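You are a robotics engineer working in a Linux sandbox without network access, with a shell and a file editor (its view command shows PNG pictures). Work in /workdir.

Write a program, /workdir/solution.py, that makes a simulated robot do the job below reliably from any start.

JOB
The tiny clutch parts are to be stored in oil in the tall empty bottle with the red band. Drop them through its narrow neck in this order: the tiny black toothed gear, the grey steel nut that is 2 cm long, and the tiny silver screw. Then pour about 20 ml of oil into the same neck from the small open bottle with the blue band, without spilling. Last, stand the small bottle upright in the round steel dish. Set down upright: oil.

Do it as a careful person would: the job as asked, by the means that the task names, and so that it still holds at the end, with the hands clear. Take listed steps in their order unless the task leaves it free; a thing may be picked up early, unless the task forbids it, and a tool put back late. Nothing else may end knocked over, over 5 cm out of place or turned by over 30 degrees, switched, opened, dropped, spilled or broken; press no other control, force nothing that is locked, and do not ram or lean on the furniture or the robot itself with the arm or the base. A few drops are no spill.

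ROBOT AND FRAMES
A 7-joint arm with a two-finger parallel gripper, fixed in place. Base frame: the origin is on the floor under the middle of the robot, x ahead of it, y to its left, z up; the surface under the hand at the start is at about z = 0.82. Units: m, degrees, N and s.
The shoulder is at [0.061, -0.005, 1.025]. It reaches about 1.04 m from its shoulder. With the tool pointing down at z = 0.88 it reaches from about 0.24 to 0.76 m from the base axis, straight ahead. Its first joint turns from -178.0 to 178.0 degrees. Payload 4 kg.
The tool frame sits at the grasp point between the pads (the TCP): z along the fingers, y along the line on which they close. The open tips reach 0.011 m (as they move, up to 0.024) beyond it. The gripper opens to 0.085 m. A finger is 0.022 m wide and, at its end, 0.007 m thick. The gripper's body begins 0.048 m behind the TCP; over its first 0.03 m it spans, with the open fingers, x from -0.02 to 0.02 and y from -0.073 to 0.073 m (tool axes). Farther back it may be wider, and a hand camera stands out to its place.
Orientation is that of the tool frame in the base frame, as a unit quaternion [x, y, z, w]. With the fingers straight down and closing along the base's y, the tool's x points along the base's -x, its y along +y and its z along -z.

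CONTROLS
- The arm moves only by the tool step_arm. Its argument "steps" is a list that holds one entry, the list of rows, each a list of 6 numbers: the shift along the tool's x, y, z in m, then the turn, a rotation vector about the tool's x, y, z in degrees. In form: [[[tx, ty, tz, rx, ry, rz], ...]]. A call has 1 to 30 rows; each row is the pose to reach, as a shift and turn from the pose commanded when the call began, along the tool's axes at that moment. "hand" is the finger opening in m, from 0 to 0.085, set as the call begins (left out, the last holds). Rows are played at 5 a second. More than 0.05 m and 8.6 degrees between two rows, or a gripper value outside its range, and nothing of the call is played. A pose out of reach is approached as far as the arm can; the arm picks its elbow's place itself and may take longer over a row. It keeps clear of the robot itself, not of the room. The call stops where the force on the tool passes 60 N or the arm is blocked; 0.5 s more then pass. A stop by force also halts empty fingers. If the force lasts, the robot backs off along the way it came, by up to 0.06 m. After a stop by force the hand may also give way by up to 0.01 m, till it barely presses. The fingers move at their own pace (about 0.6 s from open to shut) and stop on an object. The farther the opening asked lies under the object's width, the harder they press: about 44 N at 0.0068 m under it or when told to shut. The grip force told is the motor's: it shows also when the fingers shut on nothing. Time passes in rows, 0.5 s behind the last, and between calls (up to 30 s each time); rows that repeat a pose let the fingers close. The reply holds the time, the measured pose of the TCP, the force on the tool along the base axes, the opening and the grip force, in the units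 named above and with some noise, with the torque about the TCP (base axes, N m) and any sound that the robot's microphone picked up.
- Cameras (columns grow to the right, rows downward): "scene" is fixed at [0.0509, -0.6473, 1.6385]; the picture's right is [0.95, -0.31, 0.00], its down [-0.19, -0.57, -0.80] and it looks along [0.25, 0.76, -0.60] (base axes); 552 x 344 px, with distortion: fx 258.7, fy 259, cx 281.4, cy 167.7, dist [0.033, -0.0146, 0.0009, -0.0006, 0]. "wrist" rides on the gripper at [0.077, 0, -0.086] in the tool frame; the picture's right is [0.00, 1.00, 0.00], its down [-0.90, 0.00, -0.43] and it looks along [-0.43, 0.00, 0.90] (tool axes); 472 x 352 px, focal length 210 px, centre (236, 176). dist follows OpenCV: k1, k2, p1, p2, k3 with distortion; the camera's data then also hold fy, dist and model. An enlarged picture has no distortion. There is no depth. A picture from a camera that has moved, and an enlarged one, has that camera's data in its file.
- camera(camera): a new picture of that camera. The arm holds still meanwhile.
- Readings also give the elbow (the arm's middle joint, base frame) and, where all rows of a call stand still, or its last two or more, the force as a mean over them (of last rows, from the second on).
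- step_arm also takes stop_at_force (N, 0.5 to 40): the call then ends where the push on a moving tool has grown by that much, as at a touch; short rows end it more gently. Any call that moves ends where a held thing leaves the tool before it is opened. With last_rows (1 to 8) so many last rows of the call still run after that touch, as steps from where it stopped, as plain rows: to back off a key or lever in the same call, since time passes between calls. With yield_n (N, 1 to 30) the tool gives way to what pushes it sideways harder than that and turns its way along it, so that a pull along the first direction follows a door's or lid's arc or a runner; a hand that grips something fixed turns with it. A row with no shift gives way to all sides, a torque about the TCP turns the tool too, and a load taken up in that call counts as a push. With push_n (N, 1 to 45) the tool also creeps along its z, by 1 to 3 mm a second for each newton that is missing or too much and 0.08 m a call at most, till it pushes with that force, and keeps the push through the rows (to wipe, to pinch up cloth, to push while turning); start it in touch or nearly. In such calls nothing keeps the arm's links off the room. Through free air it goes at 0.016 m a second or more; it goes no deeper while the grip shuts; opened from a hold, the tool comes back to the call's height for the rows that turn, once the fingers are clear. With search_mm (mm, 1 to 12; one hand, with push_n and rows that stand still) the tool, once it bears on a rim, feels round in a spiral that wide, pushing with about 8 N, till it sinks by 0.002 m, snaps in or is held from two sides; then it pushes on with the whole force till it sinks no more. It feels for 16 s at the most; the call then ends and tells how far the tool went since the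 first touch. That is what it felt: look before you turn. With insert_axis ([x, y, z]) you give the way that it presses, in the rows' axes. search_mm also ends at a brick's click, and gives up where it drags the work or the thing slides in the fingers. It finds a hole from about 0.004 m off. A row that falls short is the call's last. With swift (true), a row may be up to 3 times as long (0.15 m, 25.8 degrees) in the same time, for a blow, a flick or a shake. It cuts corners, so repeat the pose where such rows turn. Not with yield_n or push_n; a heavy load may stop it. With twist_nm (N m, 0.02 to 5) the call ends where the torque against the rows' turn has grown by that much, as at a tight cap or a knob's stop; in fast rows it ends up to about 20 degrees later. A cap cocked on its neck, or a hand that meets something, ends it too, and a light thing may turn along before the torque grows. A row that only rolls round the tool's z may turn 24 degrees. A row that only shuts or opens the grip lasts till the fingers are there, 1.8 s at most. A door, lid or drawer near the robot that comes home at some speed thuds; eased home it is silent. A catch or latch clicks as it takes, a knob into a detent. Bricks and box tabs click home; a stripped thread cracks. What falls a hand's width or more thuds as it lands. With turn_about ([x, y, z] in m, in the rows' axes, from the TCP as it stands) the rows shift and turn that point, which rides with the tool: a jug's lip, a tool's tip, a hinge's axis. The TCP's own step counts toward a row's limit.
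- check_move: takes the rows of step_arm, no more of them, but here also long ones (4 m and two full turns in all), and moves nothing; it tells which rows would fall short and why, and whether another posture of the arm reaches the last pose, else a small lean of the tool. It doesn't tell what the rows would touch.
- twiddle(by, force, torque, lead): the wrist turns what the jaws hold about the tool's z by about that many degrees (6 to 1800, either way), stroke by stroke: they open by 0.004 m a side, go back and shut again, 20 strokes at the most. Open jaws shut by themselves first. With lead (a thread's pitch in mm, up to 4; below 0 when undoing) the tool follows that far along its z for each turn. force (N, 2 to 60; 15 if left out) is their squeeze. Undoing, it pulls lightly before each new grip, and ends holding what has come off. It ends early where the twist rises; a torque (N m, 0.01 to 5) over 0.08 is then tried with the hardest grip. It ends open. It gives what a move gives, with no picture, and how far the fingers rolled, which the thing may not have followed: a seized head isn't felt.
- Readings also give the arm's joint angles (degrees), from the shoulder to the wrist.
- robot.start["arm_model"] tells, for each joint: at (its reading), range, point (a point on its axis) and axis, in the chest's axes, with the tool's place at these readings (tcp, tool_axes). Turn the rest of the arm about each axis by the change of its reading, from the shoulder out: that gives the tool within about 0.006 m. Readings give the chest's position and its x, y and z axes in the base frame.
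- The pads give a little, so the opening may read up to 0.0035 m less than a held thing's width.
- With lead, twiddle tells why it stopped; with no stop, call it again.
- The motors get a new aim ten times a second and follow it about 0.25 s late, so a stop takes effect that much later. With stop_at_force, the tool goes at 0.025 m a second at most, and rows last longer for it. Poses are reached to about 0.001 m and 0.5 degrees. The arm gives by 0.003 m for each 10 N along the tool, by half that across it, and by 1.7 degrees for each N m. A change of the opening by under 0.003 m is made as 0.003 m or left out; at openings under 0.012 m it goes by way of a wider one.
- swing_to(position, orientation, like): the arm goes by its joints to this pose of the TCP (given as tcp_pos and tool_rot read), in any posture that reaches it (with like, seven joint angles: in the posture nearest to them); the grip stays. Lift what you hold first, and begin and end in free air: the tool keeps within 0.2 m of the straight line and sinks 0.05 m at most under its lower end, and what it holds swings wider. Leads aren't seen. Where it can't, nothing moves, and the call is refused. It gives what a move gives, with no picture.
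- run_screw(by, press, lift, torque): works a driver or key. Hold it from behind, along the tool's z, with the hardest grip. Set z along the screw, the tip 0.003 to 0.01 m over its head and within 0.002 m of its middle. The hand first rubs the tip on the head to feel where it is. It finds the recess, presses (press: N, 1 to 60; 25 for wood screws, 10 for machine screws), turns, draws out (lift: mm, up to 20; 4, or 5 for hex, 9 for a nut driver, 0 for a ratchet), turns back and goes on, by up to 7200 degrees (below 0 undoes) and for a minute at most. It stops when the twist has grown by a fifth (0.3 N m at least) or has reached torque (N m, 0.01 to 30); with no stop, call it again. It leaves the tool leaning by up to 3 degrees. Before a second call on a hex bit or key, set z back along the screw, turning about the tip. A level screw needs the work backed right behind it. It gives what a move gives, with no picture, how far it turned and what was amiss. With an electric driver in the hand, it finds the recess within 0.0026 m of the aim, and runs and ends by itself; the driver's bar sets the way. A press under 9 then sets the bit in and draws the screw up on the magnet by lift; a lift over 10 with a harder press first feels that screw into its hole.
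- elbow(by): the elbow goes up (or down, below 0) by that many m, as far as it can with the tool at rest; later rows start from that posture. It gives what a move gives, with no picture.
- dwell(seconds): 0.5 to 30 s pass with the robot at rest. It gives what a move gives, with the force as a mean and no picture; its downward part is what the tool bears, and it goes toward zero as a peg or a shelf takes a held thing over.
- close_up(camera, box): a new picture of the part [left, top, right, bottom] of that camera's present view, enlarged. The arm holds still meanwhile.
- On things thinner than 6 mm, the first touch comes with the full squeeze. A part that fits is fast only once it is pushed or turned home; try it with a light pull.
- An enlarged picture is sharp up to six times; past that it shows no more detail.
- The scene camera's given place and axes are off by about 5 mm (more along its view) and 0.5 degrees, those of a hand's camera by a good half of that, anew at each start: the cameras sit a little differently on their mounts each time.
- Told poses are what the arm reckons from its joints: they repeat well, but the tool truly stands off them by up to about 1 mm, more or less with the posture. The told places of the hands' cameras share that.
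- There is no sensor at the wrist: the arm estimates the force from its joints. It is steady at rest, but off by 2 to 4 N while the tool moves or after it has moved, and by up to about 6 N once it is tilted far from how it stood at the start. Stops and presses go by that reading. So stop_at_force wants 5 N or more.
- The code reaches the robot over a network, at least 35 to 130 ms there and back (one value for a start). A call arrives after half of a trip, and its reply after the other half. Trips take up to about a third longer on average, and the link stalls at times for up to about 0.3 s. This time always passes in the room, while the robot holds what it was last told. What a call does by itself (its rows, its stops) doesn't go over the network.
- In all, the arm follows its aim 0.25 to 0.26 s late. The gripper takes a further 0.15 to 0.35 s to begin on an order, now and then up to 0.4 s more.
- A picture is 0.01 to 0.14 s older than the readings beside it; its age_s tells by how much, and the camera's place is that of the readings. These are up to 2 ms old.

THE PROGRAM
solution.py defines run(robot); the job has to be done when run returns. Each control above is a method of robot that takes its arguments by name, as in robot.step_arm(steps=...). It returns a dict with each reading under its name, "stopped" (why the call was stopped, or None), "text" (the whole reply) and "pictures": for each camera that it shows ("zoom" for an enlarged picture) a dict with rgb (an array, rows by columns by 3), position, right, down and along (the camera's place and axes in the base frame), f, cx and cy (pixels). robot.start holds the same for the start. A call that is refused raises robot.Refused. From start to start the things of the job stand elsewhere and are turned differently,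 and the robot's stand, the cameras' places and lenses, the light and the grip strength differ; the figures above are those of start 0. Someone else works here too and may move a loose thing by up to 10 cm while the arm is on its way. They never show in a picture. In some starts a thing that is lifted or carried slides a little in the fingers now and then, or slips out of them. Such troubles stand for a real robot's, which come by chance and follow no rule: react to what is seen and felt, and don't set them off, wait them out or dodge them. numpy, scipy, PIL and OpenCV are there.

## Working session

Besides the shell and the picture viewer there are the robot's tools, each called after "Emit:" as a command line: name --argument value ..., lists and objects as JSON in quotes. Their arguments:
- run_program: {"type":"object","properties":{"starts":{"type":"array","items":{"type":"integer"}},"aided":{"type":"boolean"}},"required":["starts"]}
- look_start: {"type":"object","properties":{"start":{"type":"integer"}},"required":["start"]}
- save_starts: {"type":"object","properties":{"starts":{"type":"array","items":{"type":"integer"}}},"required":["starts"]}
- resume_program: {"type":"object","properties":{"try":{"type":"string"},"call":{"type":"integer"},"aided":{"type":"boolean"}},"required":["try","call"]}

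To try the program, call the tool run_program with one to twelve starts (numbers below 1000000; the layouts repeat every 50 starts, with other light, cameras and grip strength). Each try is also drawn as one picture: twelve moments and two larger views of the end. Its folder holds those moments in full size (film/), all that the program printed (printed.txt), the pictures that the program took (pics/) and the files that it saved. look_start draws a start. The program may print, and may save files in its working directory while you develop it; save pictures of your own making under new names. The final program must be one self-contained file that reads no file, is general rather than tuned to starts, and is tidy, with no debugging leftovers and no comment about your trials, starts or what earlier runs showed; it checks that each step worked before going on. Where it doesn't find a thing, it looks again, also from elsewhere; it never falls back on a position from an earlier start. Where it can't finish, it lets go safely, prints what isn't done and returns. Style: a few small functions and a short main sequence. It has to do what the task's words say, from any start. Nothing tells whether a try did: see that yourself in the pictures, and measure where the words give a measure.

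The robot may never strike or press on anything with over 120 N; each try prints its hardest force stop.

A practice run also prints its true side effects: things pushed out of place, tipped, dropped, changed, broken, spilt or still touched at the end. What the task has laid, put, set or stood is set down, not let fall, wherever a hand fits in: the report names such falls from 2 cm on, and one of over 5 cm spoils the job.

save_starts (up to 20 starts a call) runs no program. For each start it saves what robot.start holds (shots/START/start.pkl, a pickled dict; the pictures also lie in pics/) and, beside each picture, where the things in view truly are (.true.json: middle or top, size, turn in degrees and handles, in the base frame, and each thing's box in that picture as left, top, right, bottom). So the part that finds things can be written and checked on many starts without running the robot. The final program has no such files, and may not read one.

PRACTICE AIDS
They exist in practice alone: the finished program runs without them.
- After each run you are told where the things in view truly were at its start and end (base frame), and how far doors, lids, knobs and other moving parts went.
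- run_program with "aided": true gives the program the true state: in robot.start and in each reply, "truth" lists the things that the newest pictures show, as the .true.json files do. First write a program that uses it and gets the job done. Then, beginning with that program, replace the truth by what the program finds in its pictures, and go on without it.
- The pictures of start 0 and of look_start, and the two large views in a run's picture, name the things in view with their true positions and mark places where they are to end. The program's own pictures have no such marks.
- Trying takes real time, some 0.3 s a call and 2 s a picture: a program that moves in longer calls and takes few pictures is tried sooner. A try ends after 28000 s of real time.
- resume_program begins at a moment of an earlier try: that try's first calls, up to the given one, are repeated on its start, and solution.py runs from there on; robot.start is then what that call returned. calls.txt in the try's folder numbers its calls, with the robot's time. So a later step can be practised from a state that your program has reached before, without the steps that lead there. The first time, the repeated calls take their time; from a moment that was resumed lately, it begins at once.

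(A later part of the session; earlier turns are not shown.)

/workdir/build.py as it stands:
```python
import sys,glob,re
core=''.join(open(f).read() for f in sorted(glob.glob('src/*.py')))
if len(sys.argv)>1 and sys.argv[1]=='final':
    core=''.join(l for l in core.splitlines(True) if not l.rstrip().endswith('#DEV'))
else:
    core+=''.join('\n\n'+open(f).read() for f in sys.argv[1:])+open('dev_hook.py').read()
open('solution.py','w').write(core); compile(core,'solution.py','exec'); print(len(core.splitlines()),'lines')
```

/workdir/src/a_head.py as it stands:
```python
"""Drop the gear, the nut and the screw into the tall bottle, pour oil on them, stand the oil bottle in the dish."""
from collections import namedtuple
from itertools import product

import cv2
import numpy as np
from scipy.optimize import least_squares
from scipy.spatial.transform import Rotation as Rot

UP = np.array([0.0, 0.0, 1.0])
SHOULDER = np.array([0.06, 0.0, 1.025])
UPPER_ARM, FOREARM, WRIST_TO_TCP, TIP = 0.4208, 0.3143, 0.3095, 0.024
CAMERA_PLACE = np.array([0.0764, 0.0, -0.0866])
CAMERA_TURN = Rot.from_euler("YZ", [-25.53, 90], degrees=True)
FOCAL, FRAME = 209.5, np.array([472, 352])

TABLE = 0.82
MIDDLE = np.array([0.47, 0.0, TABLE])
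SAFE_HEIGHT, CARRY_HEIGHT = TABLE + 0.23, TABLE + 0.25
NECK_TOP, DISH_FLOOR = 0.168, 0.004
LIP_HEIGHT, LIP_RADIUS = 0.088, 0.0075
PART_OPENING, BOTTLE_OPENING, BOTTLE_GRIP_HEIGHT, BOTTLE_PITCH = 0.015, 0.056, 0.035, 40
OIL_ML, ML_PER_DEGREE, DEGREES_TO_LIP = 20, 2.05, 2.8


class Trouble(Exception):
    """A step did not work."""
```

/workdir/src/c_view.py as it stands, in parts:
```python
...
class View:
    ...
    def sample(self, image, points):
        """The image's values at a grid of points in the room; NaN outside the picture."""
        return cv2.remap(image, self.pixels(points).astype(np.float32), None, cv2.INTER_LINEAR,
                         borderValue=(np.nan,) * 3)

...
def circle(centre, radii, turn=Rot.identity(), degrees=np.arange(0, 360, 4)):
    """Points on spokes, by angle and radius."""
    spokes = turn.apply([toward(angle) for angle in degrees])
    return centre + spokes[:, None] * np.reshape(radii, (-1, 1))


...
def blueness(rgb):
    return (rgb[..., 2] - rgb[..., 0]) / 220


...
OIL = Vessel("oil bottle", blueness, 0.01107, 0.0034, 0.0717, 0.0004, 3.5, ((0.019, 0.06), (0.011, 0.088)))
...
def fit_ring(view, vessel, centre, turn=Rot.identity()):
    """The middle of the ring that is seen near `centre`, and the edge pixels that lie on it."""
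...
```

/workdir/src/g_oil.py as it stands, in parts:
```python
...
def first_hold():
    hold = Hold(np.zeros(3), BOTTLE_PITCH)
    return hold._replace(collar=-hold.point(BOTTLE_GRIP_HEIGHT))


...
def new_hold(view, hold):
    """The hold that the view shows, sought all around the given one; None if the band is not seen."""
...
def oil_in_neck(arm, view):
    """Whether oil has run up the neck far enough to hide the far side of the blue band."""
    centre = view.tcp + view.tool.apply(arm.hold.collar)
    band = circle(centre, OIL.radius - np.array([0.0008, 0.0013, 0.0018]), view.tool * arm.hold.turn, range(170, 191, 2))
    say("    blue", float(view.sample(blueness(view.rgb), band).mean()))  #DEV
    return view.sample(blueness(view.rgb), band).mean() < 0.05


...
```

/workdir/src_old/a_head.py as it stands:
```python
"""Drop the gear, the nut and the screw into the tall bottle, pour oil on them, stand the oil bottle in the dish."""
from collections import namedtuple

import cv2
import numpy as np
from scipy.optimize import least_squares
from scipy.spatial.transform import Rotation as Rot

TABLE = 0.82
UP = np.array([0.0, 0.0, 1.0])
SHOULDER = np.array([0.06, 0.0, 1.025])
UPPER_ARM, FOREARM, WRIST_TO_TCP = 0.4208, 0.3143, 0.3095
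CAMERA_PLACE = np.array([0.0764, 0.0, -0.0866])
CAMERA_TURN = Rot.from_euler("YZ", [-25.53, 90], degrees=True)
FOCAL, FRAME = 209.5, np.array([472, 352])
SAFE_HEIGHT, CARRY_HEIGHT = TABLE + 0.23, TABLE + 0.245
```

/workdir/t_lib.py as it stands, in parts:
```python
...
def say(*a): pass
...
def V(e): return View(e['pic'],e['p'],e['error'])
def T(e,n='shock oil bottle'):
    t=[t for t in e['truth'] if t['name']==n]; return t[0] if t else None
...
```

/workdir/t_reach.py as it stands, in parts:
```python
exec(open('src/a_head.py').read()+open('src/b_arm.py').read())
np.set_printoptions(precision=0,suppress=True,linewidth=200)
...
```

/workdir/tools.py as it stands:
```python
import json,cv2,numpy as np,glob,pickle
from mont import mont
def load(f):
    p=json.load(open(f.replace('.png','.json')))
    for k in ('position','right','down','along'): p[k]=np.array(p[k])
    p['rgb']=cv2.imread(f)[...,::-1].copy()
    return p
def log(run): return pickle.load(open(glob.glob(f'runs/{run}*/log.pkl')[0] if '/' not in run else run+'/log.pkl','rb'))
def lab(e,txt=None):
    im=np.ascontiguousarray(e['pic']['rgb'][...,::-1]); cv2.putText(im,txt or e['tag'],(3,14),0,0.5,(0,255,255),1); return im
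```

```bash
cd /workdir && cat src/d_parts.py src/e_find.py src/f_drop.py
```

```text
# ---------------------------------------------------------------- the small parts

Blob = namedtuple("Blob", "point length width heading shade teeth hole")
Part = namedtuple("Part", "name lengths grips")


def disc(size):
    return cv2.getStructuringElement(cv2.MORPH_ELLIPSE, (2 * round(size / 2) + 1,) * 2)


def things_mask(view, step):
    """A plan of the table: its grid, its brightness over the mat's, and where something lies on it."""
    grid = view.plan(0.003, step)
    grey = view.sample(cv2.GaussianBlur(view.rgb[..., 1:].mean(-1), (0, 0), 0.8), grid)
    seen = np.isfinite(grey)
    grey = np.where(seen, grey / np.nanmedian(grey), 1).astype(np.float32)
    pixel = np.linalg.norm(view.origin - grid[seen].mean(0)) / view.f
    slope = np.hypot(*np.gradient(grey)) * pixel / step
    edges = (slope > max(0.03, 4 * np.median(slope[seen]))) | ~seen
    edges = cv2.morphologyEx(edges.astype(np.uint8), cv2.MORPH_CLOSE, disc(0.001 / step))
    _, labels, stats, _ = cv2.connectedComponentsWithStats(1 - edges, connectivity=4)
    mat = (stats[:, cv2.CC_STAT_AREA] * step ** 2 > 0.012 ** 2) & (np.arange(len(stats)) > 0)
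    mat &= np.abs(np.bincount(labels.ravel(), grey.ravel()) / stats[:, cv2.CC_STAT_AREA] - 1) < 0.45
    mask = cv2.erode((~mat[labels]).astype(np.uint8), disc(3 * pixel / step))
    return grid, grey, cv2.morphologyEx(mask, cv2.MORPH_OPEN, disc(0.0018 / step))


def toothiness(view, point):
    """The share of the contrast on a small circle near the point that comes from ten teeth."""
    shares, grey = [], view.rgb.mean(-1)
    for shift in product(np.arange(-0.0012, 0.0013, 0.0003), np.arange(-0.0012, 0.0013, 0.0003), [0.005]):
        power = np.abs(np.fft.rfft(view.sample(grey, circle(point + shift, [0.0034, 0.0038])).mean(1))[1:]) ** 2
        shares.append(power[9] / (power.sum() + 1))
    return max(shares)


def blobs(view, step, lengths):
    """The small things that lie by themselves on the table and whose length is in this range."""
    grid, grey, mask = things_mask(view, step)
    _, labels, stats, _ = cv2.connectedComponentsWithStats(mask)
    areas = stats[:, cv2.CC_STAT_AREA] * step ** 2
    for label in np.flatnonzero((areas > 0.0045 ** 2) & (areas < 0.018 ** 2)):
        points, shades = grid[labels == label], grey[labels == label]
        point = points.mean(0)
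        axes = np.linalg.svd(points[:, :2] - point[:2], full_matrices=False)[2]
        length, width = np.ptp(points[:, :2] @ axes.T, axis=0)
        if label and lengths[0] < length < lengths[1] and width < 0.016:
            radius = np.linalg.norm(points - point, axis=1)
            hole = np.percentile(shades[radius < 0.0022], 80) / np.percentile(shades, 80)
            yield Blob(np.r_[point[:2], TABLE], length, width, np.degrees(np.arctan2(*axes[0, ::-1])),
                       np.percentile(shades, 70), toothiness(view, point), hole)


def clearance(view, points, step=0.0003):
    """How far the view shows the points to be from the things on the table; below zero where they may touch."""
    grid, _, mask = things_mask(view, step)
    gap = step * (cv2.distanceTransform(1 - mask, cv2.DIST_L2, 5) - cv2.distanceTransform(mask, cv2.DIST_L2, 5))
    cells = (view.points(view.pixels(points), grid[0, 0]) - grid[0, 0])[..., :2] / step
    cells = np.clip(cells.round(), 0, np.array(gap.shape) - 1).astype(int)
    return gap[cells[..., 0], cells[..., 1]]


ANY_WAY = np.arange(0, 360, 5)


def gear_grips(blob):
    """If the blob is the gear: the headings it may be taken with, and the finger tips' height."""
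    if blob.width > 0.0075 and blob.length < 0.0115 and blob.teeth > 0.4:
        return ANY_WAY, 0.003
    if blob.width > 0.0075 and blob.length < 0.014 and blob.shade < 0.9:
        return ANY_WAY, 0.001


def nut_grips(blob):
    if 0.018 < blob.length and 0.008 < blob.width < 0.0135 and blob.shade < 1.5:
        return blob.heading + np.array([0, 180]), 0.001
    if blob.length < 0.0135 and blob.width > 0.0085 and blob.teeth < 0.3 and blob.hole > 0.7 and blob.shade > 0.9:
        return ANY_WAY, 0.0055


def screw_grips(blob):
    if 0.0075 < blob.length < 0.011 and blob.width < 0.0072 and blob.shade > 1.15:
        return blob.heading + np.array([90, 270]), -0.0008


GEAR = Part("gear", (0.007, 0.018), gear_grips)
NUT = Part("nut", (0.008, 0.028), nut_grips)
SCREW = Part("screw", (0.006, 0.014), screw_grips)


# ---------------------------------------------------------------- finding things

def viewpoint(arm, point, height=0.32):
    """A pose that shows the point from straight above, or over the top of the carried bottle; None if out of reach."""
    if arm.hold:
        options = [Pose(point - 0.16 * toward(heading), heading, arm.hold.pitch).at_height(CARRY_HEIGHT)
                   for heading in bearing(point) + arm.side * np.array([85, 65, 45, 25, 0])]
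    else:
        options = [bringing(CAMERA_PLACE, np.r_[point[:2], TABLE + height], bearing(point), pitch)
                   for pitch in (90, 80, 70, 60)]
    return next(filter(reachable, options), None)


def search(arm, near, within, spacing, height, guesses):
    """Look over the table outward from `near`, and bring the camera to each place that `guesses` names."""
    tiles = [near + spacing * np.array([i, j, 0]) for i, j in product(range(-8, 9), repeat=2)]
    tiles = [tile for tile in tiles if 0.27 < tile[0] < 0.82 and abs(tile[1]) < 0.62 and apart(tile, near) < within]
    tried = []
    for tile in sorted(tiles, key=lambda tile: apart(tile, near)):
        if viewpoint(arm, tile, height):
            arm.travel(viewpoint(arm, tile, height))
            for guess in guesses(tile):
                guess = np.r_[guess[:2], TABLE]
                if guess[0] > 0.23 and viewpoint(arm, guess) and sum(apart(guess, other) < 0.008 for other in tried) < 2:
                    tried.append(guess)
                    arm.travel(viewpoint(arm, guess))
                    yield guess


def sight(arm, vessel, near):
    """Look at the vessel and note its place; return the view and its ring's edge, or None if it is not there."""
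    top = near + vessel.top * UP
    for closer in (1, 1.7):
        view = arm.look(top, closer * vessel.zoom)
        for guess in ring_guesses(view, vessel, patch(top, vessel.radius + 0.025), 0.55 if vessel is DISH else 0.3)[:1]:
            centre, edge = (guess, ()) if vessel is DISH else fit_ring(view, vessel, guess)
            if vessel is DISH or len(edge) >= 30:
                arm.places[vessel] = view.points(view.pixels(centre), top) - vessel.top * UP
                say("  sight", vessel.name, closer, view.scores, len(edge), miss(vessel.name, arm.places[vessel]), round(1000 * (centre - top)[2], 1))  #DEV
                return view, edge
    say("  no sight", vessel.name, view.scores)  #DEV


def find_vessel(arm, vessel):
    """Look for the vessel where it last stood, then all over the table; return its place."""
    def guesses(tile):
        view = arm.look(tile, 1.8)
        return [guess for cue in CUES[vessel] for guess in ring_guesses(view, cue, view.plan(cue.top, 0.001), least)[:2]]

    near = arm.places.get(vessel, MIDDLE)
    if vessel in arm.places and viewpoint(arm, near):
        arm.travel(viewpoint(arm, near))
        if sight(arm, vessel, near):
            return arm.places[vessel]
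    for height, least in ((0.48, 0.55), (0.38, 0.3)):
        for guess in search(arm, near, 1, 0.2, height, guesses):
            if sight(arm, vessel, guess):
                return arm.places[vessel]
    raise Trouble(f"the {vessel.name} was not found")


def find_part(arm, part, near, within, skip):
    """The blob of the part, or None; the places in `skip` have been tried in vain."""
    def guesses(tile):
        points = [blob.point for blob in blobs(arm.look(tile, 2.5), 0.0004, part.lengths)]
        return [point for point in points if apart(point, arm.places[TALL]) > 0.035]

    for guess in search(arm, near, within, 0.13, 0.32, guesses):
        for blob in blobs(arm.look(guess, 6), 0.0002, part.lengths):
            say("  blob", part.name, blob.point[:2], *(round(1000 * v, 1) for v in blob[1:3]), np.array(blob[4:7]).round(2), bool(part.grips(blob)), nearest(blob.point))  #DEV
            if part.grips(blob) and apart(blob.point, guess) < 0.008 and sum(apart(blob.point, p) < 0.004 for p in skip) < 2:
                return blob


def calibrate(arm):
    """Find how the camera sits on its mount, from the tall bottle's band seen from six sides."""
    place, sightings = find_vessel(arm, TALL), []
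    for turn, back, height in ((0, 0, 0.33), (80, 0, 0.24), (80, 0.07, 0.24), (0, 0.07, 0.33), (-80, 0.07, 0.24), (-80, 0, 0.24)):
        heading = bearing(place) + turn
        arm.go(lifted(Pose(place - back * toward(heading), heading, 90), TABLE + height))
        sightings.append(sight(arm, TALL, place))
    sightings = [sighting for sighting in sightings if sighting]
    error, misfit = mount_error(sightings, place)
    say("calibration", 1000 * error, misfit, len(sightings))  #DEV
    if len(sightings) < 5 or misfit > 0.3:
        raise Trouble("the views of the tall bottle do not agree")
    arm.error = error


def survey(arm):
    arm.swing(viewpoint(arm, MIDDLE, 0.48))
    calibrate(arm)
    for vessel in (TALL, OIL, DISH):
        find_vessel(arm, vessel)


# ---------------------------------------------------------------- dropping the parts

FINGERS = np.array([(x, side * (PART_OPENING / 2 + thickness), TIP - up)
                    for wide, thickness, up in ((0.011, 0.0035, 0), (0.011, 0.007, 0), (0.009, 0.012, 0.0045), (0.009, 0.017, 0.021))
                    for x in np.linspace(-wide, wide, 9) for side in (-1, 1)])


def plan_pinch(arm, part, blob, views):
    """The pose that pinches the part clear of its neighbours, and the part's place in the tool frame."""
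    headings, height = part.grips(blob)
    options, costs = [], []
    for heading, pitch, shift in product(headings, (90, 93, 87, 97, 83, 104, 76, 111, 69), np.linspace(-0.006, 0.006, 7)):
        turn, spot = (heading - bearing(blob.point) + 180) % 360 - 180, np.array([shift, 0, TIP])
        pose = bringing(spot, blob.point, bearing(blob.point) + turn, pitch)
        raised = TABLE - (pose.point + pose.turn.apply(FINGERS))[:, 2].min()
        options.append((pose.shifted((raised + height) * UP), spot))
        costs.append(0.15 * abs(shift) + 2 * raised + 1e-5 * abs(turn) + 1e-4 * abs(pitch - 90))
    fingers = np.array([pose.point + pose.turn.apply(FINGERS) for pose, _ in options])
    gaps = np.max([clearance(view, fingers) for view in views], axis=0).min(1)
    for k in np.argsort(costs - np.minimum(gaps, 0.003)):
        poses = [options[k][0].shifted(up * UP) for up in (0, 0.03, 0.06)]
        if reachable(*poses) and min(room(pose, PART_OPENING, arm.places) for pose in poses) > 0.008:
            say("  pinch", poses[0].heading, poses[0].pitch, options[k][1][0], float(gaps[k]), room(poses[0], PART_OPENING, arm.places))  #DEV
            return options[k]
    raise Trouble(f"there is no room to take the {part.name}")


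def views_of(arm, point):
    """Pictures of a point from above and from both sides."""
    for aside in (0, 0.11, -0.11):
        pose = viewpoint(arm, point + aside * toward(bearing(point) + 90))
        if pose:
            arm.go(pose)
            yield arm.look(point, 5)


def pick(arm, part, blob):
    """Take the part up; return its place in the tool frame."""
    pose, spot = plan_pinch(arm, part, blob, list(views_of(arm, blob.point)))
    arm.grip(PART_OPENING)
    arm.travel(pose.shifted(0.03 * UP))
    arm.go(pose, step=0.003, stop_at_force=7)
    if arm.pose.point[2] < pose.point[2] + 0.002:
        arm.grip(0.0)
    say("  gripped", part.name, arm.reply["width"], arm.reply["finger_force"], 1000 * (arm.pose.point - pose.point), arm.reply["wrist_force"])  #DEV
    if not arm.holding or arm.reply["width"] > 0.012:
        arm.grip(PART_OPENING)
        raise Trouble(f"the {part.name} was not caught")
    arm.taken_at = pose
    arm.go(pose.shifted(0.035 * UP), step=0.01)
    return spot


def drop(arm, spot):
    """Let the held part fall into the tall bottle's neck."""
    def over_neck(height):
        return bringing(spot, arm.places[TALL] + (NECK_TOP + height) * UP, bearing(arm.places[TALL]), 90)

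    for _ in range(3):
        arm.travel(over_neck(0.05))
        aim = arm.places[TALL]
        if not sight(arm, TALL, aim):
            find_vessel(arm, TALL)
        elif apart(aim, arm.places[TALL]) < 0.004:
            arm.go(over_neck(0.016), step=0.01)
            arm.go(over_neck(0.004), step=0.003, stop_at_force=6)
            arm.look(arm.pose.point - TIP * UP, 4)  #DEV
            say("  drop", arm.reply["width"], inhand(arm))  #DEV
            arm.grip(PART_OPENING)
            return
    raise Trouble("the tall bottle's neck was not seen")


def store_part(arm, part):
    """Drop the part through the neck, and again if it is then seen lying beside the bottle."""
    near, dropped, in_vain = arm.part_place, False, []
    for _ in range(8):
        blob = find_part(arm, part, near, 0.14 if dropped else 1, in_vain)
        if blob is None and dropped:
            return
        if blob is None:
            raise Trouble(f"the {part.name} was not found")
        near = arm.part_place = blob.point
        try:
            spot = pick(arm, part, blob)
            dropped = False
            drop(arm, spot)
            near, dropped = arm.places[TALL], True
        except Trouble as trouble:
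            say("  trouble", trouble)  #DEV
            in_vain.append(blob.point)
            if arm.holding:
                raise
            near = np.r_[arm.pose.point[:2], TABLE]
            dropped = apart(near, arm.places[TALL]) < 0.015
    raise Trouble(f"the {part.name} could not be brought into the bottle")
```

```bash
cd /workdir && cat src/g_oil.py src/h_main.py; cat dev_hook.py dev_dose.py
```

```text
# ---------------------------------------------------------------- the oil bottle

class Hold(namedtuple("Hold", "collar pitch")):
    """The oil bottle in the hand: its band's middle in the tool frame, and the pitch at which it is upright."""

    @property
    def turn(self):
        return Rot.from_euler("y", 90 + self.pitch, degrees=True)

    def point(self, height, forward=0.0):
        return self.collar + self.turn.apply([-forward, 0, height - OIL.top])


def first_hold():
    hold = Hold(np.zeros(3), BOTTLE_PITCH)
    return hold._replace(collar=-hold.point(BOTTLE_GRIP_HEIGHT))


def shoulder_edge(view, hold):
    """How strong an edge the view has where this hold puts the bottle's shoulder."""
    centre = view.tcp + view.tool.apply(hold.point(0.053))
    spokes = circle(centre, [0.0186, 0.0192], view.tool * hold.turn, np.r_[-60:61:4, 120:241:4])
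    step = np.diff(np.log(view.sample(view.rgb, spokes) + 30), axis=1)
    return np.nan_to_num(np.abs(step).max(-1)).clip(0, 0.1).mean()


def new_hold(view, hold):
    """The hold that the view shows, sought all around the given one; None if the band is not seen."""
    top, turn = view.tcp + view.tool.apply(hold.collar), view.tool * hold.turn
    for lower in (0, 0.01, 0.02, 0.03, 0.04, -0.01):
        for centre in ring_guesses(view, OIL, patch(top - lower * turn.apply(UP), 0.04, turn), 0.2)[:2]:
            seen = hold
            for _ in range(3):
                centre, edge = fit_ring(view, OIL, centre, view.tool * seen.turn)
                holds = [Hold(view.tool.inv().apply(centre - view.tcp), pitch) for pitch in np.arange(0, 85, 0.5)]
                seen = max(holds, key=lambda hold: shoulder_edge(view, hold))
            if len(edge) > 40:
                return seen


def track(arm):
    """Look how the bottle sits in the hand; return the view, and whether it has slid."""
    top = arm.pose.point + arm.pose.turn.apply(arm.hold.collar)
    view = arm.look(top, 2.5)
    centre, edge = fit_ring(view, OIL, top, view.tool * arm.hold.turn)
    slid = len(edge) <= 40 or np.linalg.norm(centre - top) > 0.0012
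    if slid or not arm.firm:
        hold = new_hold(view, arm.hold) or new_hold(arm.look(top, 1.4), arm.hold)
        arm.hold = hold or arm.hold
        arm.firm = hold and abs(hold.pitch - BOTTLE_PITCH) < 22 and np.linalg.norm(hold.point(BOTTLE_GRIP_HEIGHT)) < 0.014
    say("  track", len(edge), 1000 * view.tool.inv().apply(centre - top), 1000 * arm.hold.collar, arm.hold.pitch, slid, "tilt", arm.pose.pitch - arm.hold.pitch, true_tilt())  #DEV
    if not (arm.firm and arm.holding):
        raise Trouble("the oil bottle does not stay in the hand as it was taken")
    return view, slid


def plan_side(arm, hold, foot, others):
    """The pose from the side that has the held bottle stand at `foot`, well clear of the other vessels."""
    options = []
    for turn in range(-105, 106, 10):
        pose = bringing(hold.point(0), foot, bearing(foot) + turn, hold.pitch)
        poses = [pose, pose.backed(0.03), pose.backed(0.06)]
        if reachable(*poses, *(p.at_height(CARRY_HEIGHT) for p in poses)):
            gap = min(room(p, BOTTLE_OPENING, {vessel: arm.places[vessel] for vessel in others}) for p in poses)
            options.append((min(gap, 0.03) - 0.0001 * abs(abs(turn) - 55) - 0.001 * (turn * arm.side < 0), gap, pose))
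    _, gap, pose = max(options, key=lambda option: option[0], default=(0, 0, None))
    say("  side", gap, pose and pose.heading - bearing(foot))  #DEV
    if gap < 0.004:
        raise Trouble("there is no room for the hand beside the oil bottle")
    return pose


def release(arm):
    arm.grip(BOTTLE_OPENING if arm.hold else PART_OPENING)
    arm.hold, arm.firm = None, False
    arm.go(arm.pose.backed(0.06), step=0.012)


def let_go(arm):
    """Put what the fingers hold back where it was taken from, and lift the hand clear."""
    if arm.holding:
        pose = arm.taken_at
        if arm.hold:
            pose = bringing(arm.hold.point(0), arm.places[OIL], pose.heading, arm.hold.pitch)
        if np.linalg.norm(arm.pose.point - arm.taken_at.point) > 0.04:
            arm.travel(pose.shifted(0.04 * UP))
        for height in (0.008, -0.005):
            arm.go(pose.shifted(height * UP), step=0.003, stop_at_force=6)
    if arm.holding or arm.hold:
        release(arm)
    arm.rise()
    arm.swing(viewpoint(arm, MIDDLE, 0.48))


def take_bottle(arm):
    """Take the oil bottle from the side and lift it, unless it is in the hand already."""
    if arm.hold:
        return
    arm.grip(BOTTLE_OPENING)
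    place = find_vessel(arm, OIL)
    pose = plan_side(arm, first_hold(), place, (TALL, DISH))
    arm.travel(pose.backed(0.06).at_height(CARRY_HEIGHT))
    arm.swing(pose.backed(0.06).at_height(CARRY_HEIGHT))
    arm.go(pose.backed(0.06), step=0.03)
    if not sight(arm, OIL, place) or apart(place, arm.places[OIL]) > 0.005:
        raise Trouble("the oil bottle is not where it was")
    arm.taken_at = pose.shifted((arm.places[OIL] - place) / 2)
    arm.go(arm.taken_at, step=0.012)
    arm.grip(0.0)
    say("  gripped bottle", arm.reply["width"], arm.reply["finger_force"])  #DEV
    arm.hold = first_hold()
    if not 0.033 < arm.reply["width"] < 0.041:
        release(arm)
        raise Trouble("the oil bottle was not caught")
    track(arm)
    arm.go(arm.taken_at.shifted(0.03 * UP), step=0.01)
    track(arm)


def oil_in_neck(arm, view):
    """Whether oil has run up the neck far enough to hide the far side of the blue band."""
    centre = view.tcp + view.tool.apply(arm.hold.collar)
    band = circle(centre, OIL.radius - np.array([0.0008, 0.0013, 0.0018]), view.tool * arm.hold.turn, range(170, 191, 2))
    say("    blue", float(view.sample(blueness(view.rgb), band).mean()))  #DEV
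    return view.sample(blueness(view.rgb), band).mean() < 0.05


def tilt_to(arm, heading, *tilts):
    """Tilt the held bottle with its lip over the tall bottle's neck."""
    poses = []
    for tilt in tilts:
        back = np.interp(tilt, [0, 40], [0.04, 0.003])
        height = np.interp(tilt, [0, 40, 60, 90], [0.11, 0.04, 0.015, 0.006])
        lip = arm.places[TALL] + (NECK_TOP + height) * UP - back * toward(heading)
        poses.append(bringing(arm.hold.point(LIP_HEIGHT, LIP_RADIUS), lip, heading, arm.hold.pitch + tilt))
    arm.go(*poses, step=0.02, turn=4)


def dose(arm, heading, tilt):
    """Tilt on until oil shows in the neck, then by as much again as lets the asked amount run out."""
    while arm.last_tilt is None:
        view, slid = track(arm)
        if not slid and oil_in_neck(arm, view):
            arm.last_tilt = tilt + DEGREES_TO_LIP + OIL_ML / ML_PER_DEGREE
            say("  onset", tilt, arm.last_tilt)  #DEV
        elif tilt > 95:
            raise Trouble("no oil comes")
        tilt += -4 if slid else 1
        tilt_to(arm, heading, tilt)
    for tilt in [*np.arange(tilt + 1, arm.last_tilt), *[arm.last_tilt] * 5, *[arm.last_tilt - DEGREES_TO_LIP - 4] * 2]:
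        track(arm)
        tilt_to(arm, heading, tilt)
    if oil_in_neck(arm, track(arm)[0]):
        raise Trouble("too little oil has run out")


def pour_oil(arm):
    take_bottle(arm)
    heading = bearing(find_vessel(arm, TALL)) + 85 * arm.side
    level(arm)  #DEV
    try:
        for tilt in (0, 20, 40, 52, 62):
            track(arm)
            tilt_to(arm, heading, tilt)
            aim = arm.places[TALL]
            if tilt >= 40 and not (sight(arm, TALL, aim) and apart(aim, arm.places[TALL]) < 0.004):
                raise Trouble("the tall bottle is not where it was")
        dose(arm, heading, tilt)
    finally:
        if arm.holding:
            tilt_to(arm, heading, *(tilt for tilt in (60, 40) if tilt < arm.pose.pitch - arm.hold.pitch), 0)
    level(arm)  #DEV


def stand_in_dish(arm):
    take_bottle(arm)
    foot = find_vessel(arm, DISH) + DISH_FLOOR * UP
    arm.travel(plan_side(arm, arm.hold, foot, [TALL]).shifted(0.07 * UP))
    for height in (0.012, -0.01):
        track(arm)
        pose = plan_side(arm, arm.hold, foot, [TALL])
        arm.go(pose.shifted(height * UP), step=0.003, stop_at_force=6)
    say("  set", 1000 * (arm.pose.point - pose.point), arm.reply["stopped"])  #DEV
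    if arm.pose.point[2] > pose.point[2] + 0.007:
        raise Trouble("something is under the oil bottle")
    arm.places[OIL] = arm.places[DISH]
    release(arm)
    if apart(find_vessel(arm, OIL), find_vessel(arm, DISH)) > 0.022:
        raise Trouble("the oil bottle does not stand in the dish")


# ---------------------------------------------------------------- the job

def attempt(arm, step):
    """Run a step until it works; return what went wrong last, or None."""
    problem = None
    for _ in range(4):
        try:
            if problem and not (arm.firm and arm.holding):
                let_go(arm)
            return step(arm)
        except (Trouble, arm.robot.Refused) as trouble:
            say("TROUBLE", trouble)  #DEV
            problem = trouble
    return problem


def run(robot):
    arm = Arm(robot)
    steps = [("find the bottles and the dish", survey),
             ("drop in the gear", lambda arm: store_part(arm, GEAR)),
             ("drop in the nut", lambda arm: store_part(arm, NUT)),
             ("drop in the screw", lambda arm: store_part(arm, SCREW)),
             ("pour the oil", pour_oil),
             ("stand the oil bottle in the dish", stand_in_dish)]
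    for number, (name, step) in enumerate(steps):
        say("STEP", name, arm.reply["clock"])  #DEV
        problem = attempt(arm, step)
        if problem:
            attempt(arm, let_go)
            print(f"Stopped, as {problem}. Not done: {', '.join(name for name, _ in steps[number:])}.")
            return


# ================= practice harness (not part of the final program)
import pickle, traceback, builtins, inspect
LOG, OUT, TR = [], [], {}
def say(*a):
    OUT.append(' '.join(np.array2string(np.array(x),precision=4,suppress_small=True,max_line_width=200) if isinstance(x,np.ndarray) else (f'{x:.4g}' if isinstance(x,float) else str(x)) for x in a))
def where():
    return '<'.join(f.function for f in inspect.stack(0)[2:8] if f.function not in ('call','look','move','go','run','<genexpr>','<listcomp>','<lambda>'))
TRUE_NAMES={'tall bottle':'fuel bottle','oil bottle':'shock oil bottle','dish':'steel parts dish'}
def miss(name,p):
    t=TR.get(TRUE_NAMES[name]); return (1000*(p[:2]-t['centre'][:2])).round(1) if t and t['centre'] else ''
def nearest(p):
    ts=[t for t in TR.values() if t['centre']]
    if not ts: return ''
    t=min(ts,key=lambda t:apart(t['centre'],p)); return f"{t['name']} {1000*apart(t['centre'],p):.1f}"
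def true_tilt(): return TR.get('shock oil bottle',{}).get('tilt')
def inhand(arm):
    ts=[TR[n] for n in ('pinion gear','clutch nut','clutch screw') if n in TR and TR[n]['centre']]
    if not ts: return ''
    t=min(ts,key=lambda t:np.linalg.norm(arm.pose.point-t['centre'])); return f"{t['name']} off neck {(1000*(np.array(t['centre'])-TR['fuel bottle']['centre'])).round(1)}"
OIL_RADIUS=0.0178
def yellowness(rgb):
    return (rgb[..., :2].mean(-1) - rgb[..., 2]) / (rgb[..., 1] + rgb[..., 2] + 40)


def level(arm):
    """The oil in the held bottle in ml, from the width of its surface while the bottle is upright."""
    track(arm)
    arm.travel(viewpoint(arm, arm.places[TALL]))
    arm.wait(1.5)
    view, _ = track(arm)
    image, turn = yellowness(cv2.GaussianBlur(view.rgb, (0, 0), 0.8)), view.tool * arm.hold.turn
    levels, sides, edges = np.arange(0.008, 0.057, 0.00025), np.r_[50:105:2, -50:-105:-2], []
    for level in levels:
        centre = view.tcp + view.tool.apply(arm.hold.point(level))
        inside, outside = view.sample(image, circle(centre, OIL_RADIUS + np.array([-0.0003, 0.0003]), turn, sides)).T
        edges.append(np.clip(np.nan_to_num(inside - outside), -0.05, 0.05).mean())
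    edges=np.array(edges); k=np.flatnonzero(edges>0.6*edges.max())[-1]
    while k>0 and edges[k-1]>=edges[k]: k-=1
    say("LEVEL", 1000 * levels[np.argmax(edges)], float(max(edges)), 'outer', 1000*levels[k])


class Spy:
    def __init__(s, robot):
        s.r=robot; s.start=robot.start; s.Refused=robot.Refused; s.last=robot.start; s.n=0; s.tag=''
        for t in robot.start.get('truth',[]): TR[t['name']]=t
    def __getattr__(s, name):
        def call(**kw):
            s.n+=1
            r=getattr(s.r,name)(**kw)
            if 'tcp_pos' in r: s.last=r
            if r.get('stopped'): say('  STOP',s.n,where(),r['stopped'][:70],r.get('tcp_pos'))
            if r.get('heard'): say('  heard',s.n,r['heard'])
            for t in r.get('truth',[]) if r.get('pictures') else []:
                o=TR.get(t['name'])
                if o and o['centre'] and t['centre'] and t['name'] in ('fuel bottle','shock oil bottle','steel parts dish','pinion gear','clutch nut','clutch screw') and max(t['centre'][2],o['centre'][2])<0.906 and abs(t['centre'][2]-o['centre'][2])<0.008 and apart(o['centre'],t['centre'])>0.003: say('  MOVED',s.n,t['name'],o['centre'],t['centre'])
                TR[t['name']]=t
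            if r.get('pictures'):
                LOG.append(dict(tag=s.tag or where(),n=s.n,pic=list(r['pictures'].values())[0],truth=r.get('truth',[]),p=np.array(s.last['tcp_pos']),q=s.last['tool_rot'],clock=s.last['clock'],width=s.last['width'],joints=s.last['joint angles'],error=ARM[0].error.copy() if ARM else None))
            return r
        return call
ARM=[]
_init=Arm.__init__
def _spy_init(self,robot): _init(self,robot); ARM[:]=[self]
Arm.__init__=_spy_init
_run=globals().get('dev_main') or run
def run(robot):
    spy=Spy(robot)
    try: _run(spy)
    except Exception: say(traceback.format_exc())
    finally:
        say('end',spy.n,spy.last['clock'])
        pickle.dump(LOG,open('log.pkl','wb')); open('log.txt','w').write('\n'.join(OUT)+'\n')
def dev_main(robot):
    arm=Arm(robot); survey(arm)
    def go(arm):
        take_bottle(arm)
        heading = bearing(find_vessel(arm, TALL)) + 85 * arm.side
        level(arm)
        arm.places[TALL]=arm.places[TALL]-0.075*toward(heading)
        for tilt in (0,20,40,52,62):
            track(arm); tilt_to(arm,heading,tilt)
        dose(arm,heading,62)
        tilt_to(arm,heading,60,40,0)
        level(arm)
    say(attempt(arm,go))
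```

```bash
cd /workdir && python - <<'E'
import re
s=open('src/g_oil.py').read()
s=s.replace("np.r_[-60:61:4, 120:241:4])","np.r_[28:73:4, 108:141:4, 220:253:4, 288:333:4])").replace(".clip(0, 0.1).mean()",".clip(0, 0.2).mean()")
open('src/g_oil.py','w').write(s)
E
cat t_lib.py t_lean5.py t_sum.py; ls runs | tail -40; grep -h -E "blue|onset" runs/023_start5/log.txt | head -60
```

```text
import glob
exec(''.join(open(f).read() for f in sorted(glob.glob('src/*.py'))))
def say(*a): pass
true_tilt=miss=nearest=inhand=say
from tools import *
from tools import log as getlog
np.set_printoptions(precision=4,suppress=True,linewidth=200)
def V(e): return View(e['pic'],e['p'],e['error'])
def T(e,n='shock oil bottle'):
    t=[t for t in e['truth'] if t['name']==n]; return t[0] if t else None
POURS=['015_start7','015_start26','016_start26','016_start19']
from t_lib import *
import sys,time
from multiprocessing import Pool
def job(r):
    rng=np.random.default_rng(1); L=getlog(r); hold=None; rows=[]; sim=[]; notes=[]
    for k,e in enumerate(L):
        if not e['tag'].startswith('track') or not T(e) or e['pic']['f']<400: continue
        v=V(e); t=T(e)
        z=v.tool.apply([0,0,1]); x=v.tool.apply([1,0,0]); pitch=np.degrees(np.arctan2(-z[2],x[2]))
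        if hold is None: hold=new_hold(v,first_hold())
        top=v.tcp+v.tool.apply(hold.collar); c,edge=fit_ring(v,OIL,top,v.tool*hold.turn); d=1000*np.linalg.norm(c-top)
        slid=len(edge)<=40 or d>1.2
        if slid: old=hold; hold=new_hold(v,hold) or hold
        tp=min((pitch-t['tilt'],pitch+t['tilt']),key=lambda p:abs(p-hold.pitch))
        if slid: notes.append(f"   {e['n']} tilt {t['tilt']} edges {len(edge)} d {d:.1f} pitch {old.pitch}->{hold.pitch} true {tp:.1f}")
        else: rows.append((len(edge),d,hold.pitch-tp))
        if k%5==0:
            p=hold.pitch+rng.uniform(-12,12); h=Hold(np.zeros(3),p); h=h._replace(collar=hold.point(0.035)-h.point(0.035)+rng.uniform(-0.006,0.006,3)*[1,0,1])
            s=new_hold(v,h); sim.append((t['tilt'],99 if s is None else s.pitch-tp))
    rows=np.array(rows)
    return f"{r[5:]} minedges {rows[:,0].min():.0f} maxd {rows[:,1].max():.2f} err {rows[:,2].min():.1f}..{rows[:,2].max():.1f} sim bad {[(a,round(b,1)) for a,b in sim if abs(b)>2]} of {len(sim)}"+''.join('\n'+n for n in notes)
if __name__=='__main__':
    with Pool(6) as p:
        for o in p.map(job,sorted(sum((glob.glob(f'runs/{a}*') for a in sys.argv[1:]),[]))): print(o)
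import sys,re,glob
from t_lib import *
for r in sorted(sum((glob.glob(f'runs/{a}*') for a in sys.argv[1:]),[])):
    txt=open(r+'/log.txt').read(); L=getlog(r); last={}
    for e in L:
        for t in e['truth']:
            if t['centre']: last[t['name']]=t
    ins=[]
    if 'fuel bottle' in last:
        F=last['fuel bottle']['centre']
        ins=[f"{1000*apart(last[n]['centre'],F):.0f}/{1000*(last[n]['centre'][2]-TABLE):.0f}" for n in ('pinion gear','clutch nut','clutch screw') if n in last]
    lv=[(float(a),float(b)) for a,b in re.findall(r'LEVEL (\S+) \S+ outer (\S+)',txt)]
    print(r[5:],'parts',ins,'levels',lv,'ml',round(lv[0][1]-lv[-1][1],1) if lv else None,'onset',re.findall(r'onset (\S+)',txt),'thuds',txt.count('thud'),'slides',len(re.findall(r'track.*True',txt)),'cal',re.findall(r'calibration.*\] (\S+ \d)',txt),txt.splitlines()[-1])
    for l in txt.splitlines():
        if re.search('trouble|TROUBLE|MOVED|Error|STOP(?!.*(set_down|stand_in_dish))',l): print('     ',l[:150])
014_start19
014_start24
015_start26
015_start7
016_start19
016_start26
017_start0
018_start0
019_start21
019_start24
019_start26
019_start3
019_start7
019_start8
020_start1
020_start13
020_start15
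020_start22
020_start27
020_start3
020_start6
020_start8
021_start22
022_start10
022_start11
022_start12
022_start14
022_start16
022_start17
022_start18
022_start19
022_start2
022_start4
022_start5
022_start9
023_start16
023_start18
023_start2
023_start5
023_start8
    blue 0.2252
    blue 0.2232
    blue 0.2193
    blue 0.2159
    blue 0.2163
    blue 0.2131
    blue 0.2103
    blue 0.2093
    blue 0.2068
    blue 0.1956
    blue 0.1962
    blue 0.182
    blue 0.1794
    blue 0.1209
    blue -7.36e-05
  onset 76 88.56
    blue -0.01065
    blue -0.009981
    blue -0.001625
```

```bash
cd /workdir && cat > t_blue.py <<'E'
from t_lib import *
import sys
from multiprocessing import Pool
def job(r):
    L=getlog(r); hold=None; out=[]
    for k,e in enumerate(L):
        if not e['tag'].startswith('track') or not T(e) or e['pic']['f']<400: continue
        v=V(e); t=T(e)
        if hold is None: hold=new_hold(v,first_hold())
        top=v.tcp+v.tool.apply(hold.collar); c,edge=fit_ring(v,OIL,top,v.tool*hold.turn); d=1000*np.linalg.norm(c-top)
        slid=len(edge)<=40 or d>1.2
        if slid: hold=new_hold(v,hold) or hold
        if 'dose' in e['tag']:
            centre = v.tcp + v.tool.apply(hold.collar)
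            band = circle(centre, OIL.radius - np.array([0.0008, 0.0013, 0.0018]), v.tool * hold.turn, range(170, 191, 2))
            out.append((t['tilt'],float(v.sample(blueness(v.rgb), band).mean()),slid))
    b=np.array([o[1] for o in out]); k=np.argmax(b<0.05)
    return f"{r[5:]:12s} first {b[0]:.2f} around "+' '.join(f'{x:.2f}' for x in b[max(0,k-4):k+3])+f" @{out[k][0]:.1f} | end "+' '.join(f'{x:.2f}' for x in b[-5:])+f" slides {[round(o[0]) for o in out if o[2]]}"
if __name__=='__main__':
    with Pool(3) as p:
        for o in p.map(job,sorted(sum((glob.glob(f'runs/{a}*') for a in sys.argv[1:]),[]))): print(o)
E
time python t_blue.py 020_start1 020_start3 020_start6 020_start8 020_start27 021 022 023
```

```text
020_start1   first 0.40 around 0.34 0.32 0.30 0.28 -0.22 -0.33 -0.31 @76.0 | end -0.28 -0.18 -0.25 0.22 0.24 slides []
020_start13  first 0.38 around 0.30 0.31 0.31 0.27 -0.34 -0.32 -0.31 @83.0 | end -0.23 -0.20 -0.14 0.22 0.22 slides []
020_start15  first 0.31 around 0.25 0.24 0.24 0.12 -0.18 -0.36 -0.23 @80.0 | end -0.22 -0.18 -0.25 0.19 0.20 slides []
020_start27  first 0.35 around 0.28 0.27 0.28 0.28 0.02 -0.15 -0.27 @81.0 | end -0.26 -0.30 -0.25 0.20 0.20 slides []
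020_start3   first 0.27 around 0.25 0.22 0.19 0.19 -0.02 -0.30 -0.40 @75.0 | end -0.42 -0.28 -0.35 0.13 0.11 slides []
020_start6   first 0.21 around 0.17 0.14 0.16 0.15 0.04 -0.31 -0.27 @80.0 | end -0.42 -0.49 -0.44 0.03 0.08 slides []
020_start8   first 0.43 around 0.38 0.35 0.36 0.13 0.02 -0.30 -0.33 @79.0 | end -0.26 -0.38 -0.42 0.19 0.24 slides []
021_start22  first 0.41 around 0.32 0.32 0.32 0.22 -0.27 -0.29 -0.20 @82.0 | end -0.16 -0.17 -0.19 0.23 0.24 slides []
022_start10  first 0.40 around 0.33 0.31 0.31 0.30 0.04 -0.25 0.17 @81.0 | end -0.15 -0.26 -0.26 0.23 0.20 slides []
022_start11  first 0.41 around 0.31 0.33 0.27 0.08 -0.39 -0.26 -0.27 @80.0 | end -0.25 -0.35 -0.35 0.23 0.21 slides []
022_start12  first 0.31 around 0.25 0.23 0.23 0.18 -0.31 -0.36 -0.30 @80.0 | end -0.31 -0.35 -0.33 0.16 0.16 slides []
022_start14  first 0.36 around 0.29 0.30 0.14 0.10 -0.42 -0.33 -0.31 @78.0 | end -0.39 -0.34 -0.23 0.21 0.22 slides []
022_start16  first 0.39 around 0.33 0.34 0.21 0.17 -0.23 -0.42 -0.37 @76.0 | end -0.26 -0.27 -0.22 0.28 0.30 slides []
022_start17  first 0.32 around 0.21 0.22 0.21 0.22 -0.02 -0.39 -0.25 @83.0 | end -0.29 -0.40 -0.30 0.14 0.15 slides []
022_start18  first 0.37 around 0.29 0.28 0.27 0.26 -0.01 -0.37 -0.20 @82.0 | end -0.36 -0.23 -0.37 0.16 0.15 slides []
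022_start19  first 0.31 around 0.25 0.24 0.22 0.22 0.03 -0.29 -0.27 @76.0 | end -0.20 -0.19 -0.17 0.15 0.15 slides []
022_start2   first 0.22 around 0.13 0.13 0.13 0.12 -0.35 -0.39 -0.35 @82.0 | end -0.17 -0.20 -0.21 0.08 0.10 slides []
022_start4   first 0.19 around 0.15 0.14 0.14 0.14 0.03 -0.02 -0.24 @77.0 | end -0.28 -0.23 -0.31 0.08 0.08 slides []
022_start5   first 0.27 around 0.24 0.22 0.24 0.21 0.02 -0.16 -0.31 @76.0 | end -0.32 -0.26 -0.26 0.14 0.15 slides []
022_start9   first 0.41 around 0.30 0.28 0.30 0.17 0.00 -0.42 -0.29 @78.0 | end -0.38 -0.50 -0.38 0.26 0.20 slides []
023_start16  first 0.42 around 0.36 0.34 0.34 0.26 -0.15 -0.33 -0.41 @76.0 | end -0.28 -0.17 -0.40 0.28 0.26 slides []
023_start18  first 0.32 around 0.29 0.27 0.28 0.26 0.03 -0.44 -0.24 @81.0 | end -0.35 -0.28 0.03 0.18 0.18 slides []
023_start2   first 0.23 around 0.17 0.15 0.14 0.14 -0.37 0.15 0.16 @84.0 | end -0.29 -0.33 -0.30 0.13 0.13 slides [84]
023_start5   first 0.17 around 0.16 0.14 0.14 0.09 0.00 -0.09 -0.34 @76.0 | end -0.24 -0.33 -0.36 -0.01 -0.00 slides []
023_start8   first 0.44 around 0.38 0.37 0.37 0.21 -0.43 -0.29 -0.29 @80.0 | end -0.46 -0.26 -0.08 0.26 0.29 slides []
real	0m11.069s
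user	0m18.082s
sys	0m1.073s
```

```bash
cd /workdir && sed -e 's/out.append((t\[.tilt.\],float(v.sample(blueness(v.rgb), band).mean()),slid))/ring=v.sample(blueness(v.rgb),circle(centre, OIL.radius - np.array([0.0008, 0.0013, 0.0018]), v.tool * hold.turn, range(0,360,2))).mean(1); out.append((t["tilt"],float(ring[85:96].mean()\/np.median(ring)),slid))/' -e 's/b<0.05/b<0.2/' t_blue.py > t_blue2.py && python t_blue2.py 020_start1 020_start3 020_start6 020_start8 020_start27 021 022 023
```

```text
020_start1   first 0.65 around 0.64 0.63 0.61 0.56 -0.44 -0.69 -0.66 @76.0 | end -0.65 -0.43 -0.54 0.50 0.51 slides []
020_start13  first 0.72 around 0.72 0.72 0.72 0.68 -0.86 -0.80 -0.87 @83.0 | end -0.61 -0.56 -0.37 0.58 0.59 slides []
020_start15  first 0.68 around 0.64 0.64 0.63 0.32 -0.47 -0.90 -0.66 @80.0 | end -0.63 -0.53 -0.68 0.50 0.52 slides []
020_start27  first 0.76 around 0.75 0.73 0.75 0.74 0.06 -0.40 -0.75 @81.0 | end -0.73 -0.87 -0.74 0.54 0.56 slides []
020_start3   first 0.69 around 0.67 0.66 0.51 0.51 -0.06 -0.87 -1.18 @75.0 | end -1.31 -0.95 -1.16 0.37 0.35 slides []
020_start6   first 0.49 around 0.43 0.40 0.40 0.39 0.12 -0.78 -0.72 @80.0 | end -1.39 -1.47 -1.42 0.08 0.23 slides []
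020_start8   first 0.71 around 0.65 0.64 0.61 0.25 0.04 -0.51 -0.58 @79.0 | end -0.52 -0.76 -0.85 0.36 0.47 slides []
021_start22  first 0.74 around 0.75 0.74 0.74 0.53 -0.70 -0.67 -0.53 @82.0 | end -0.43 -0.46 -0.51 0.63 0.65 slides []
022_start10  first 0.71 around 0.66 0.66 0.66 0.64 0.09 -0.61 0.41 @81.0 | end -0.43 -0.71 -0.74 0.54 0.54 slides []
022_start11  first 0.73 around 0.63 0.63 0.64 0.50 0.16 -0.79 -0.56 @79.0 | end -0.59 -0.94 -0.87 0.50 0.51 slides []
022_start12  first 0.63 around 0.58 0.56 0.56 0.44 -0.82 -0.88 -0.75 @80.0 | end -0.87 -0.97 -0.86 0.41 0.43 slides []
022_start14  first 0.66 around 0.59 0.59 0.60 0.30 0.20 -0.89 -0.64 @77.0 | end -0.89 -0.80 -0.52 0.46 0.45 slides []
022_start16  first 0.70 around 0.66 0.64 0.42 0.31 -0.45 -0.80 -0.75 @76.0 | end -0.53 -0.57 -0.43 0.57 0.58 slides []
022_start17  first 0.63 around 0.55 0.55 0.56 0.53 -0.05 -1.06 -0.74 @83.0 | end -0.98 -1.26 -0.93 0.39 0.46 slides []
022_start18  first 0.68 around 0.60 0.60 0.60 0.58 -0.02 -0.93 -0.51 @82.0 | end -0.97 -0.64 -0.99 0.41 0.40 slides []
022_start19  first 0.65 around 0.61 0.61 0.60 0.62 0.08 -0.88 -0.81 @76.0 | end -0.69 -0.66 -0.60 0.49 0.48 slides []
022_start2   first 0.53 around 0.48 0.46 0.46 0.44 -1.24 -1.42 -1.20 @82.0 | end -0.77 -0.83 -0.96 0.30 0.35 slides []
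022_start4   first 0.59 around 0.51 0.52 0.50 0.51 0.10 -0.07 -0.96 @77.0 | end -1.08 -0.95 -1.25 0.33 0.34 slides []
022_start5   first 0.65 around 0.64 0.65 0.65 0.60 0.05 -0.49 -0.97 @76.0 | end -1.23 -1.02 -1.05 0.54 0.55 slides []
022_start9   first 0.71 around 0.62 0.62 0.61 0.39 0.00 -0.93 -0.67 @78.0 | end -0.99 -1.25 -1.02 0.62 0.45 slides []
023_start16  first 0.72 around 0.68 0.66 0.65 0.51 -0.32 -0.63 -0.77 @76.0 | end -0.60 -0.42 -0.89 0.55 0.53 slides []
023_start18  first 0.58 around 0.64 0.63 0.63 0.56 0.08 -0.93 -0.59 @81.0 | end -0.95 -0.76 0.09 0.43 0.44 slides []
023_start2   first 0.55 around 0.56 0.56 0.56 0.55 -1.23 0.41 0.45 @84.0 | end -0.93 -1.04 -0.90 0.40 0.40 slides [84]
023_start5   first 0.60 around 0.64 0.62 0.63 0.45 0.02 -0.47 -1.82 @76.0 | end -1.27 -1.80 -1.98 -0.05 -0.02 slides []
023_start8   first 0.71 around 0.63 0.64 0.65 0.36 -0.74 -0.51 -0.54 @80.0 | end -0.97 -0.48 -0.17 0.48 0.49 slides []
```

```bash
cd /workdir && python - <<'E'
s=open('src/g_oil.py').read()
a=s.index('def oil_in_neck'); b=s.index('def tilt_to')
s=s[:a]+'''def oil_in_neck(arm, view):
    """Whether oil has run up the neck far enough to hide the far side of the blue band."""
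    centre = view.tcp + view.tool.apply(arm.hold.collar)
    band = circle(centre, OIL.radius - np.array([0.0008, 0.0013, 0.0018]), view.tool * arm.hold.turn, range(0, 360, 2))
    blue = view.sample(blueness(view.rgb), band).mean(1)
    say("    blue", float(blue[85:96].mean() / np.median(blue)))  #DEV
    return blue[85:96].mean() < 0.15 * np.median(blue)


'''+s[b:]
s=s.replace("*[arm.last_tilt - DEGREES_TO_LIP - 4] * 2]","*[arm.last_tilt - 11] * 2]")
open('src/g_oil.py','w').write(s)
s=open('src/a_head.py').read().replace("20, 2.05, 2.8","20, 2.05, 3.1"); open('src/a_head.py','w').write(s)
E
python t_lean5.py 023 022_start2 022_start5; grep -n -E "track.*True|TROUBLE" runs/023_start2/log.txt
```

```text
022_start2 minedges 55 maxd 0.79 err -0.8..0.9 sim bad [] of 18
   282 tilt 6 edges 90 d 4.1 pitch 40.0->34.5 true 33.7
   387 tilt 0 edges 90 d 1.9 pitch 34.5->33.0 true 33.3
022_start5 minedges 66 maxd 0.34 err -1.0..0.8 sim bad [] of 8
   249 tilt 0 edges 90 d 4.5 pitch 39.5->40.0 true 39.5
023_start16 minedges 70 maxd 0.70 err -0.9..0.9 sim bad [] of 9
023_start18 minedges 72 maxd 0.72 err -0.6..1.4 sim bad [] of 10
   146 tilt 4 edges 90 d 2.3 pitch 40.0->35.5 true 35.8
023_start2 minedges 64 maxd 0.63 err -0.6..1.5 sim bad [] of 12
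   122 tilt 84 edges 68 d 3.7 pitch 39.5->36.5 true 36.0
   172 tilt 2 edges 90 d 1.5 pitch 36.5->34.0 true 32.7
023_start5 minedges 57 maxd 0.74 err -0.9..0.9 sim bad [] of 25
   41 tilt 7 edges 0 d 0.0 pitch 39.5->45.5 true 47.0
   57 tilt 0 edges 25 d 13.1 pitch 45.5->40.0 true 40.4
   59 tilt 1 edges 90 d 4.7 pitch 40.0->40.0 true 40.8
   158 tilt 1 edges 90 d 4.8 pitch 40.0->38.5 true 38.6
   250 tilt 2 edges 90 d 4.1 pitch 38.5->36.0 true 36.1
023_start8 minedges 71 maxd 0.54 err -1.3..0.6 sim bad [(1, np.float64(2.1))] of 10
61:  track 62 [-0.8861  0.128   1.0296] [ 26.5684   0.0456 -21.898 ] 40 True tilt 78.86 79
72:  track 57 [2.7754 0.0292 2.0574] [ 29.5687   0.0258 -19.9484] 37.5 True tilt 82.58 84
92:  track 64 [-0.5847  0.0042  1.3849] [ 29.3439  -0.0045 -18.9847] 25.5 True tilt 100.7 90
93:  track 51 [ 0.6347  0.1361 -1.7039] [ 29.8332   0.041  -20.257 ] 34.5 True tilt 80.9 79
105:  track 90 [-0.1753 -0.1416  1.2433] [ 30.0786  -0.0273 -19.4914] 30 True tilt 4.465 2
```

```bash
cd /workdir && python build.py
```

```text
937 lines
```

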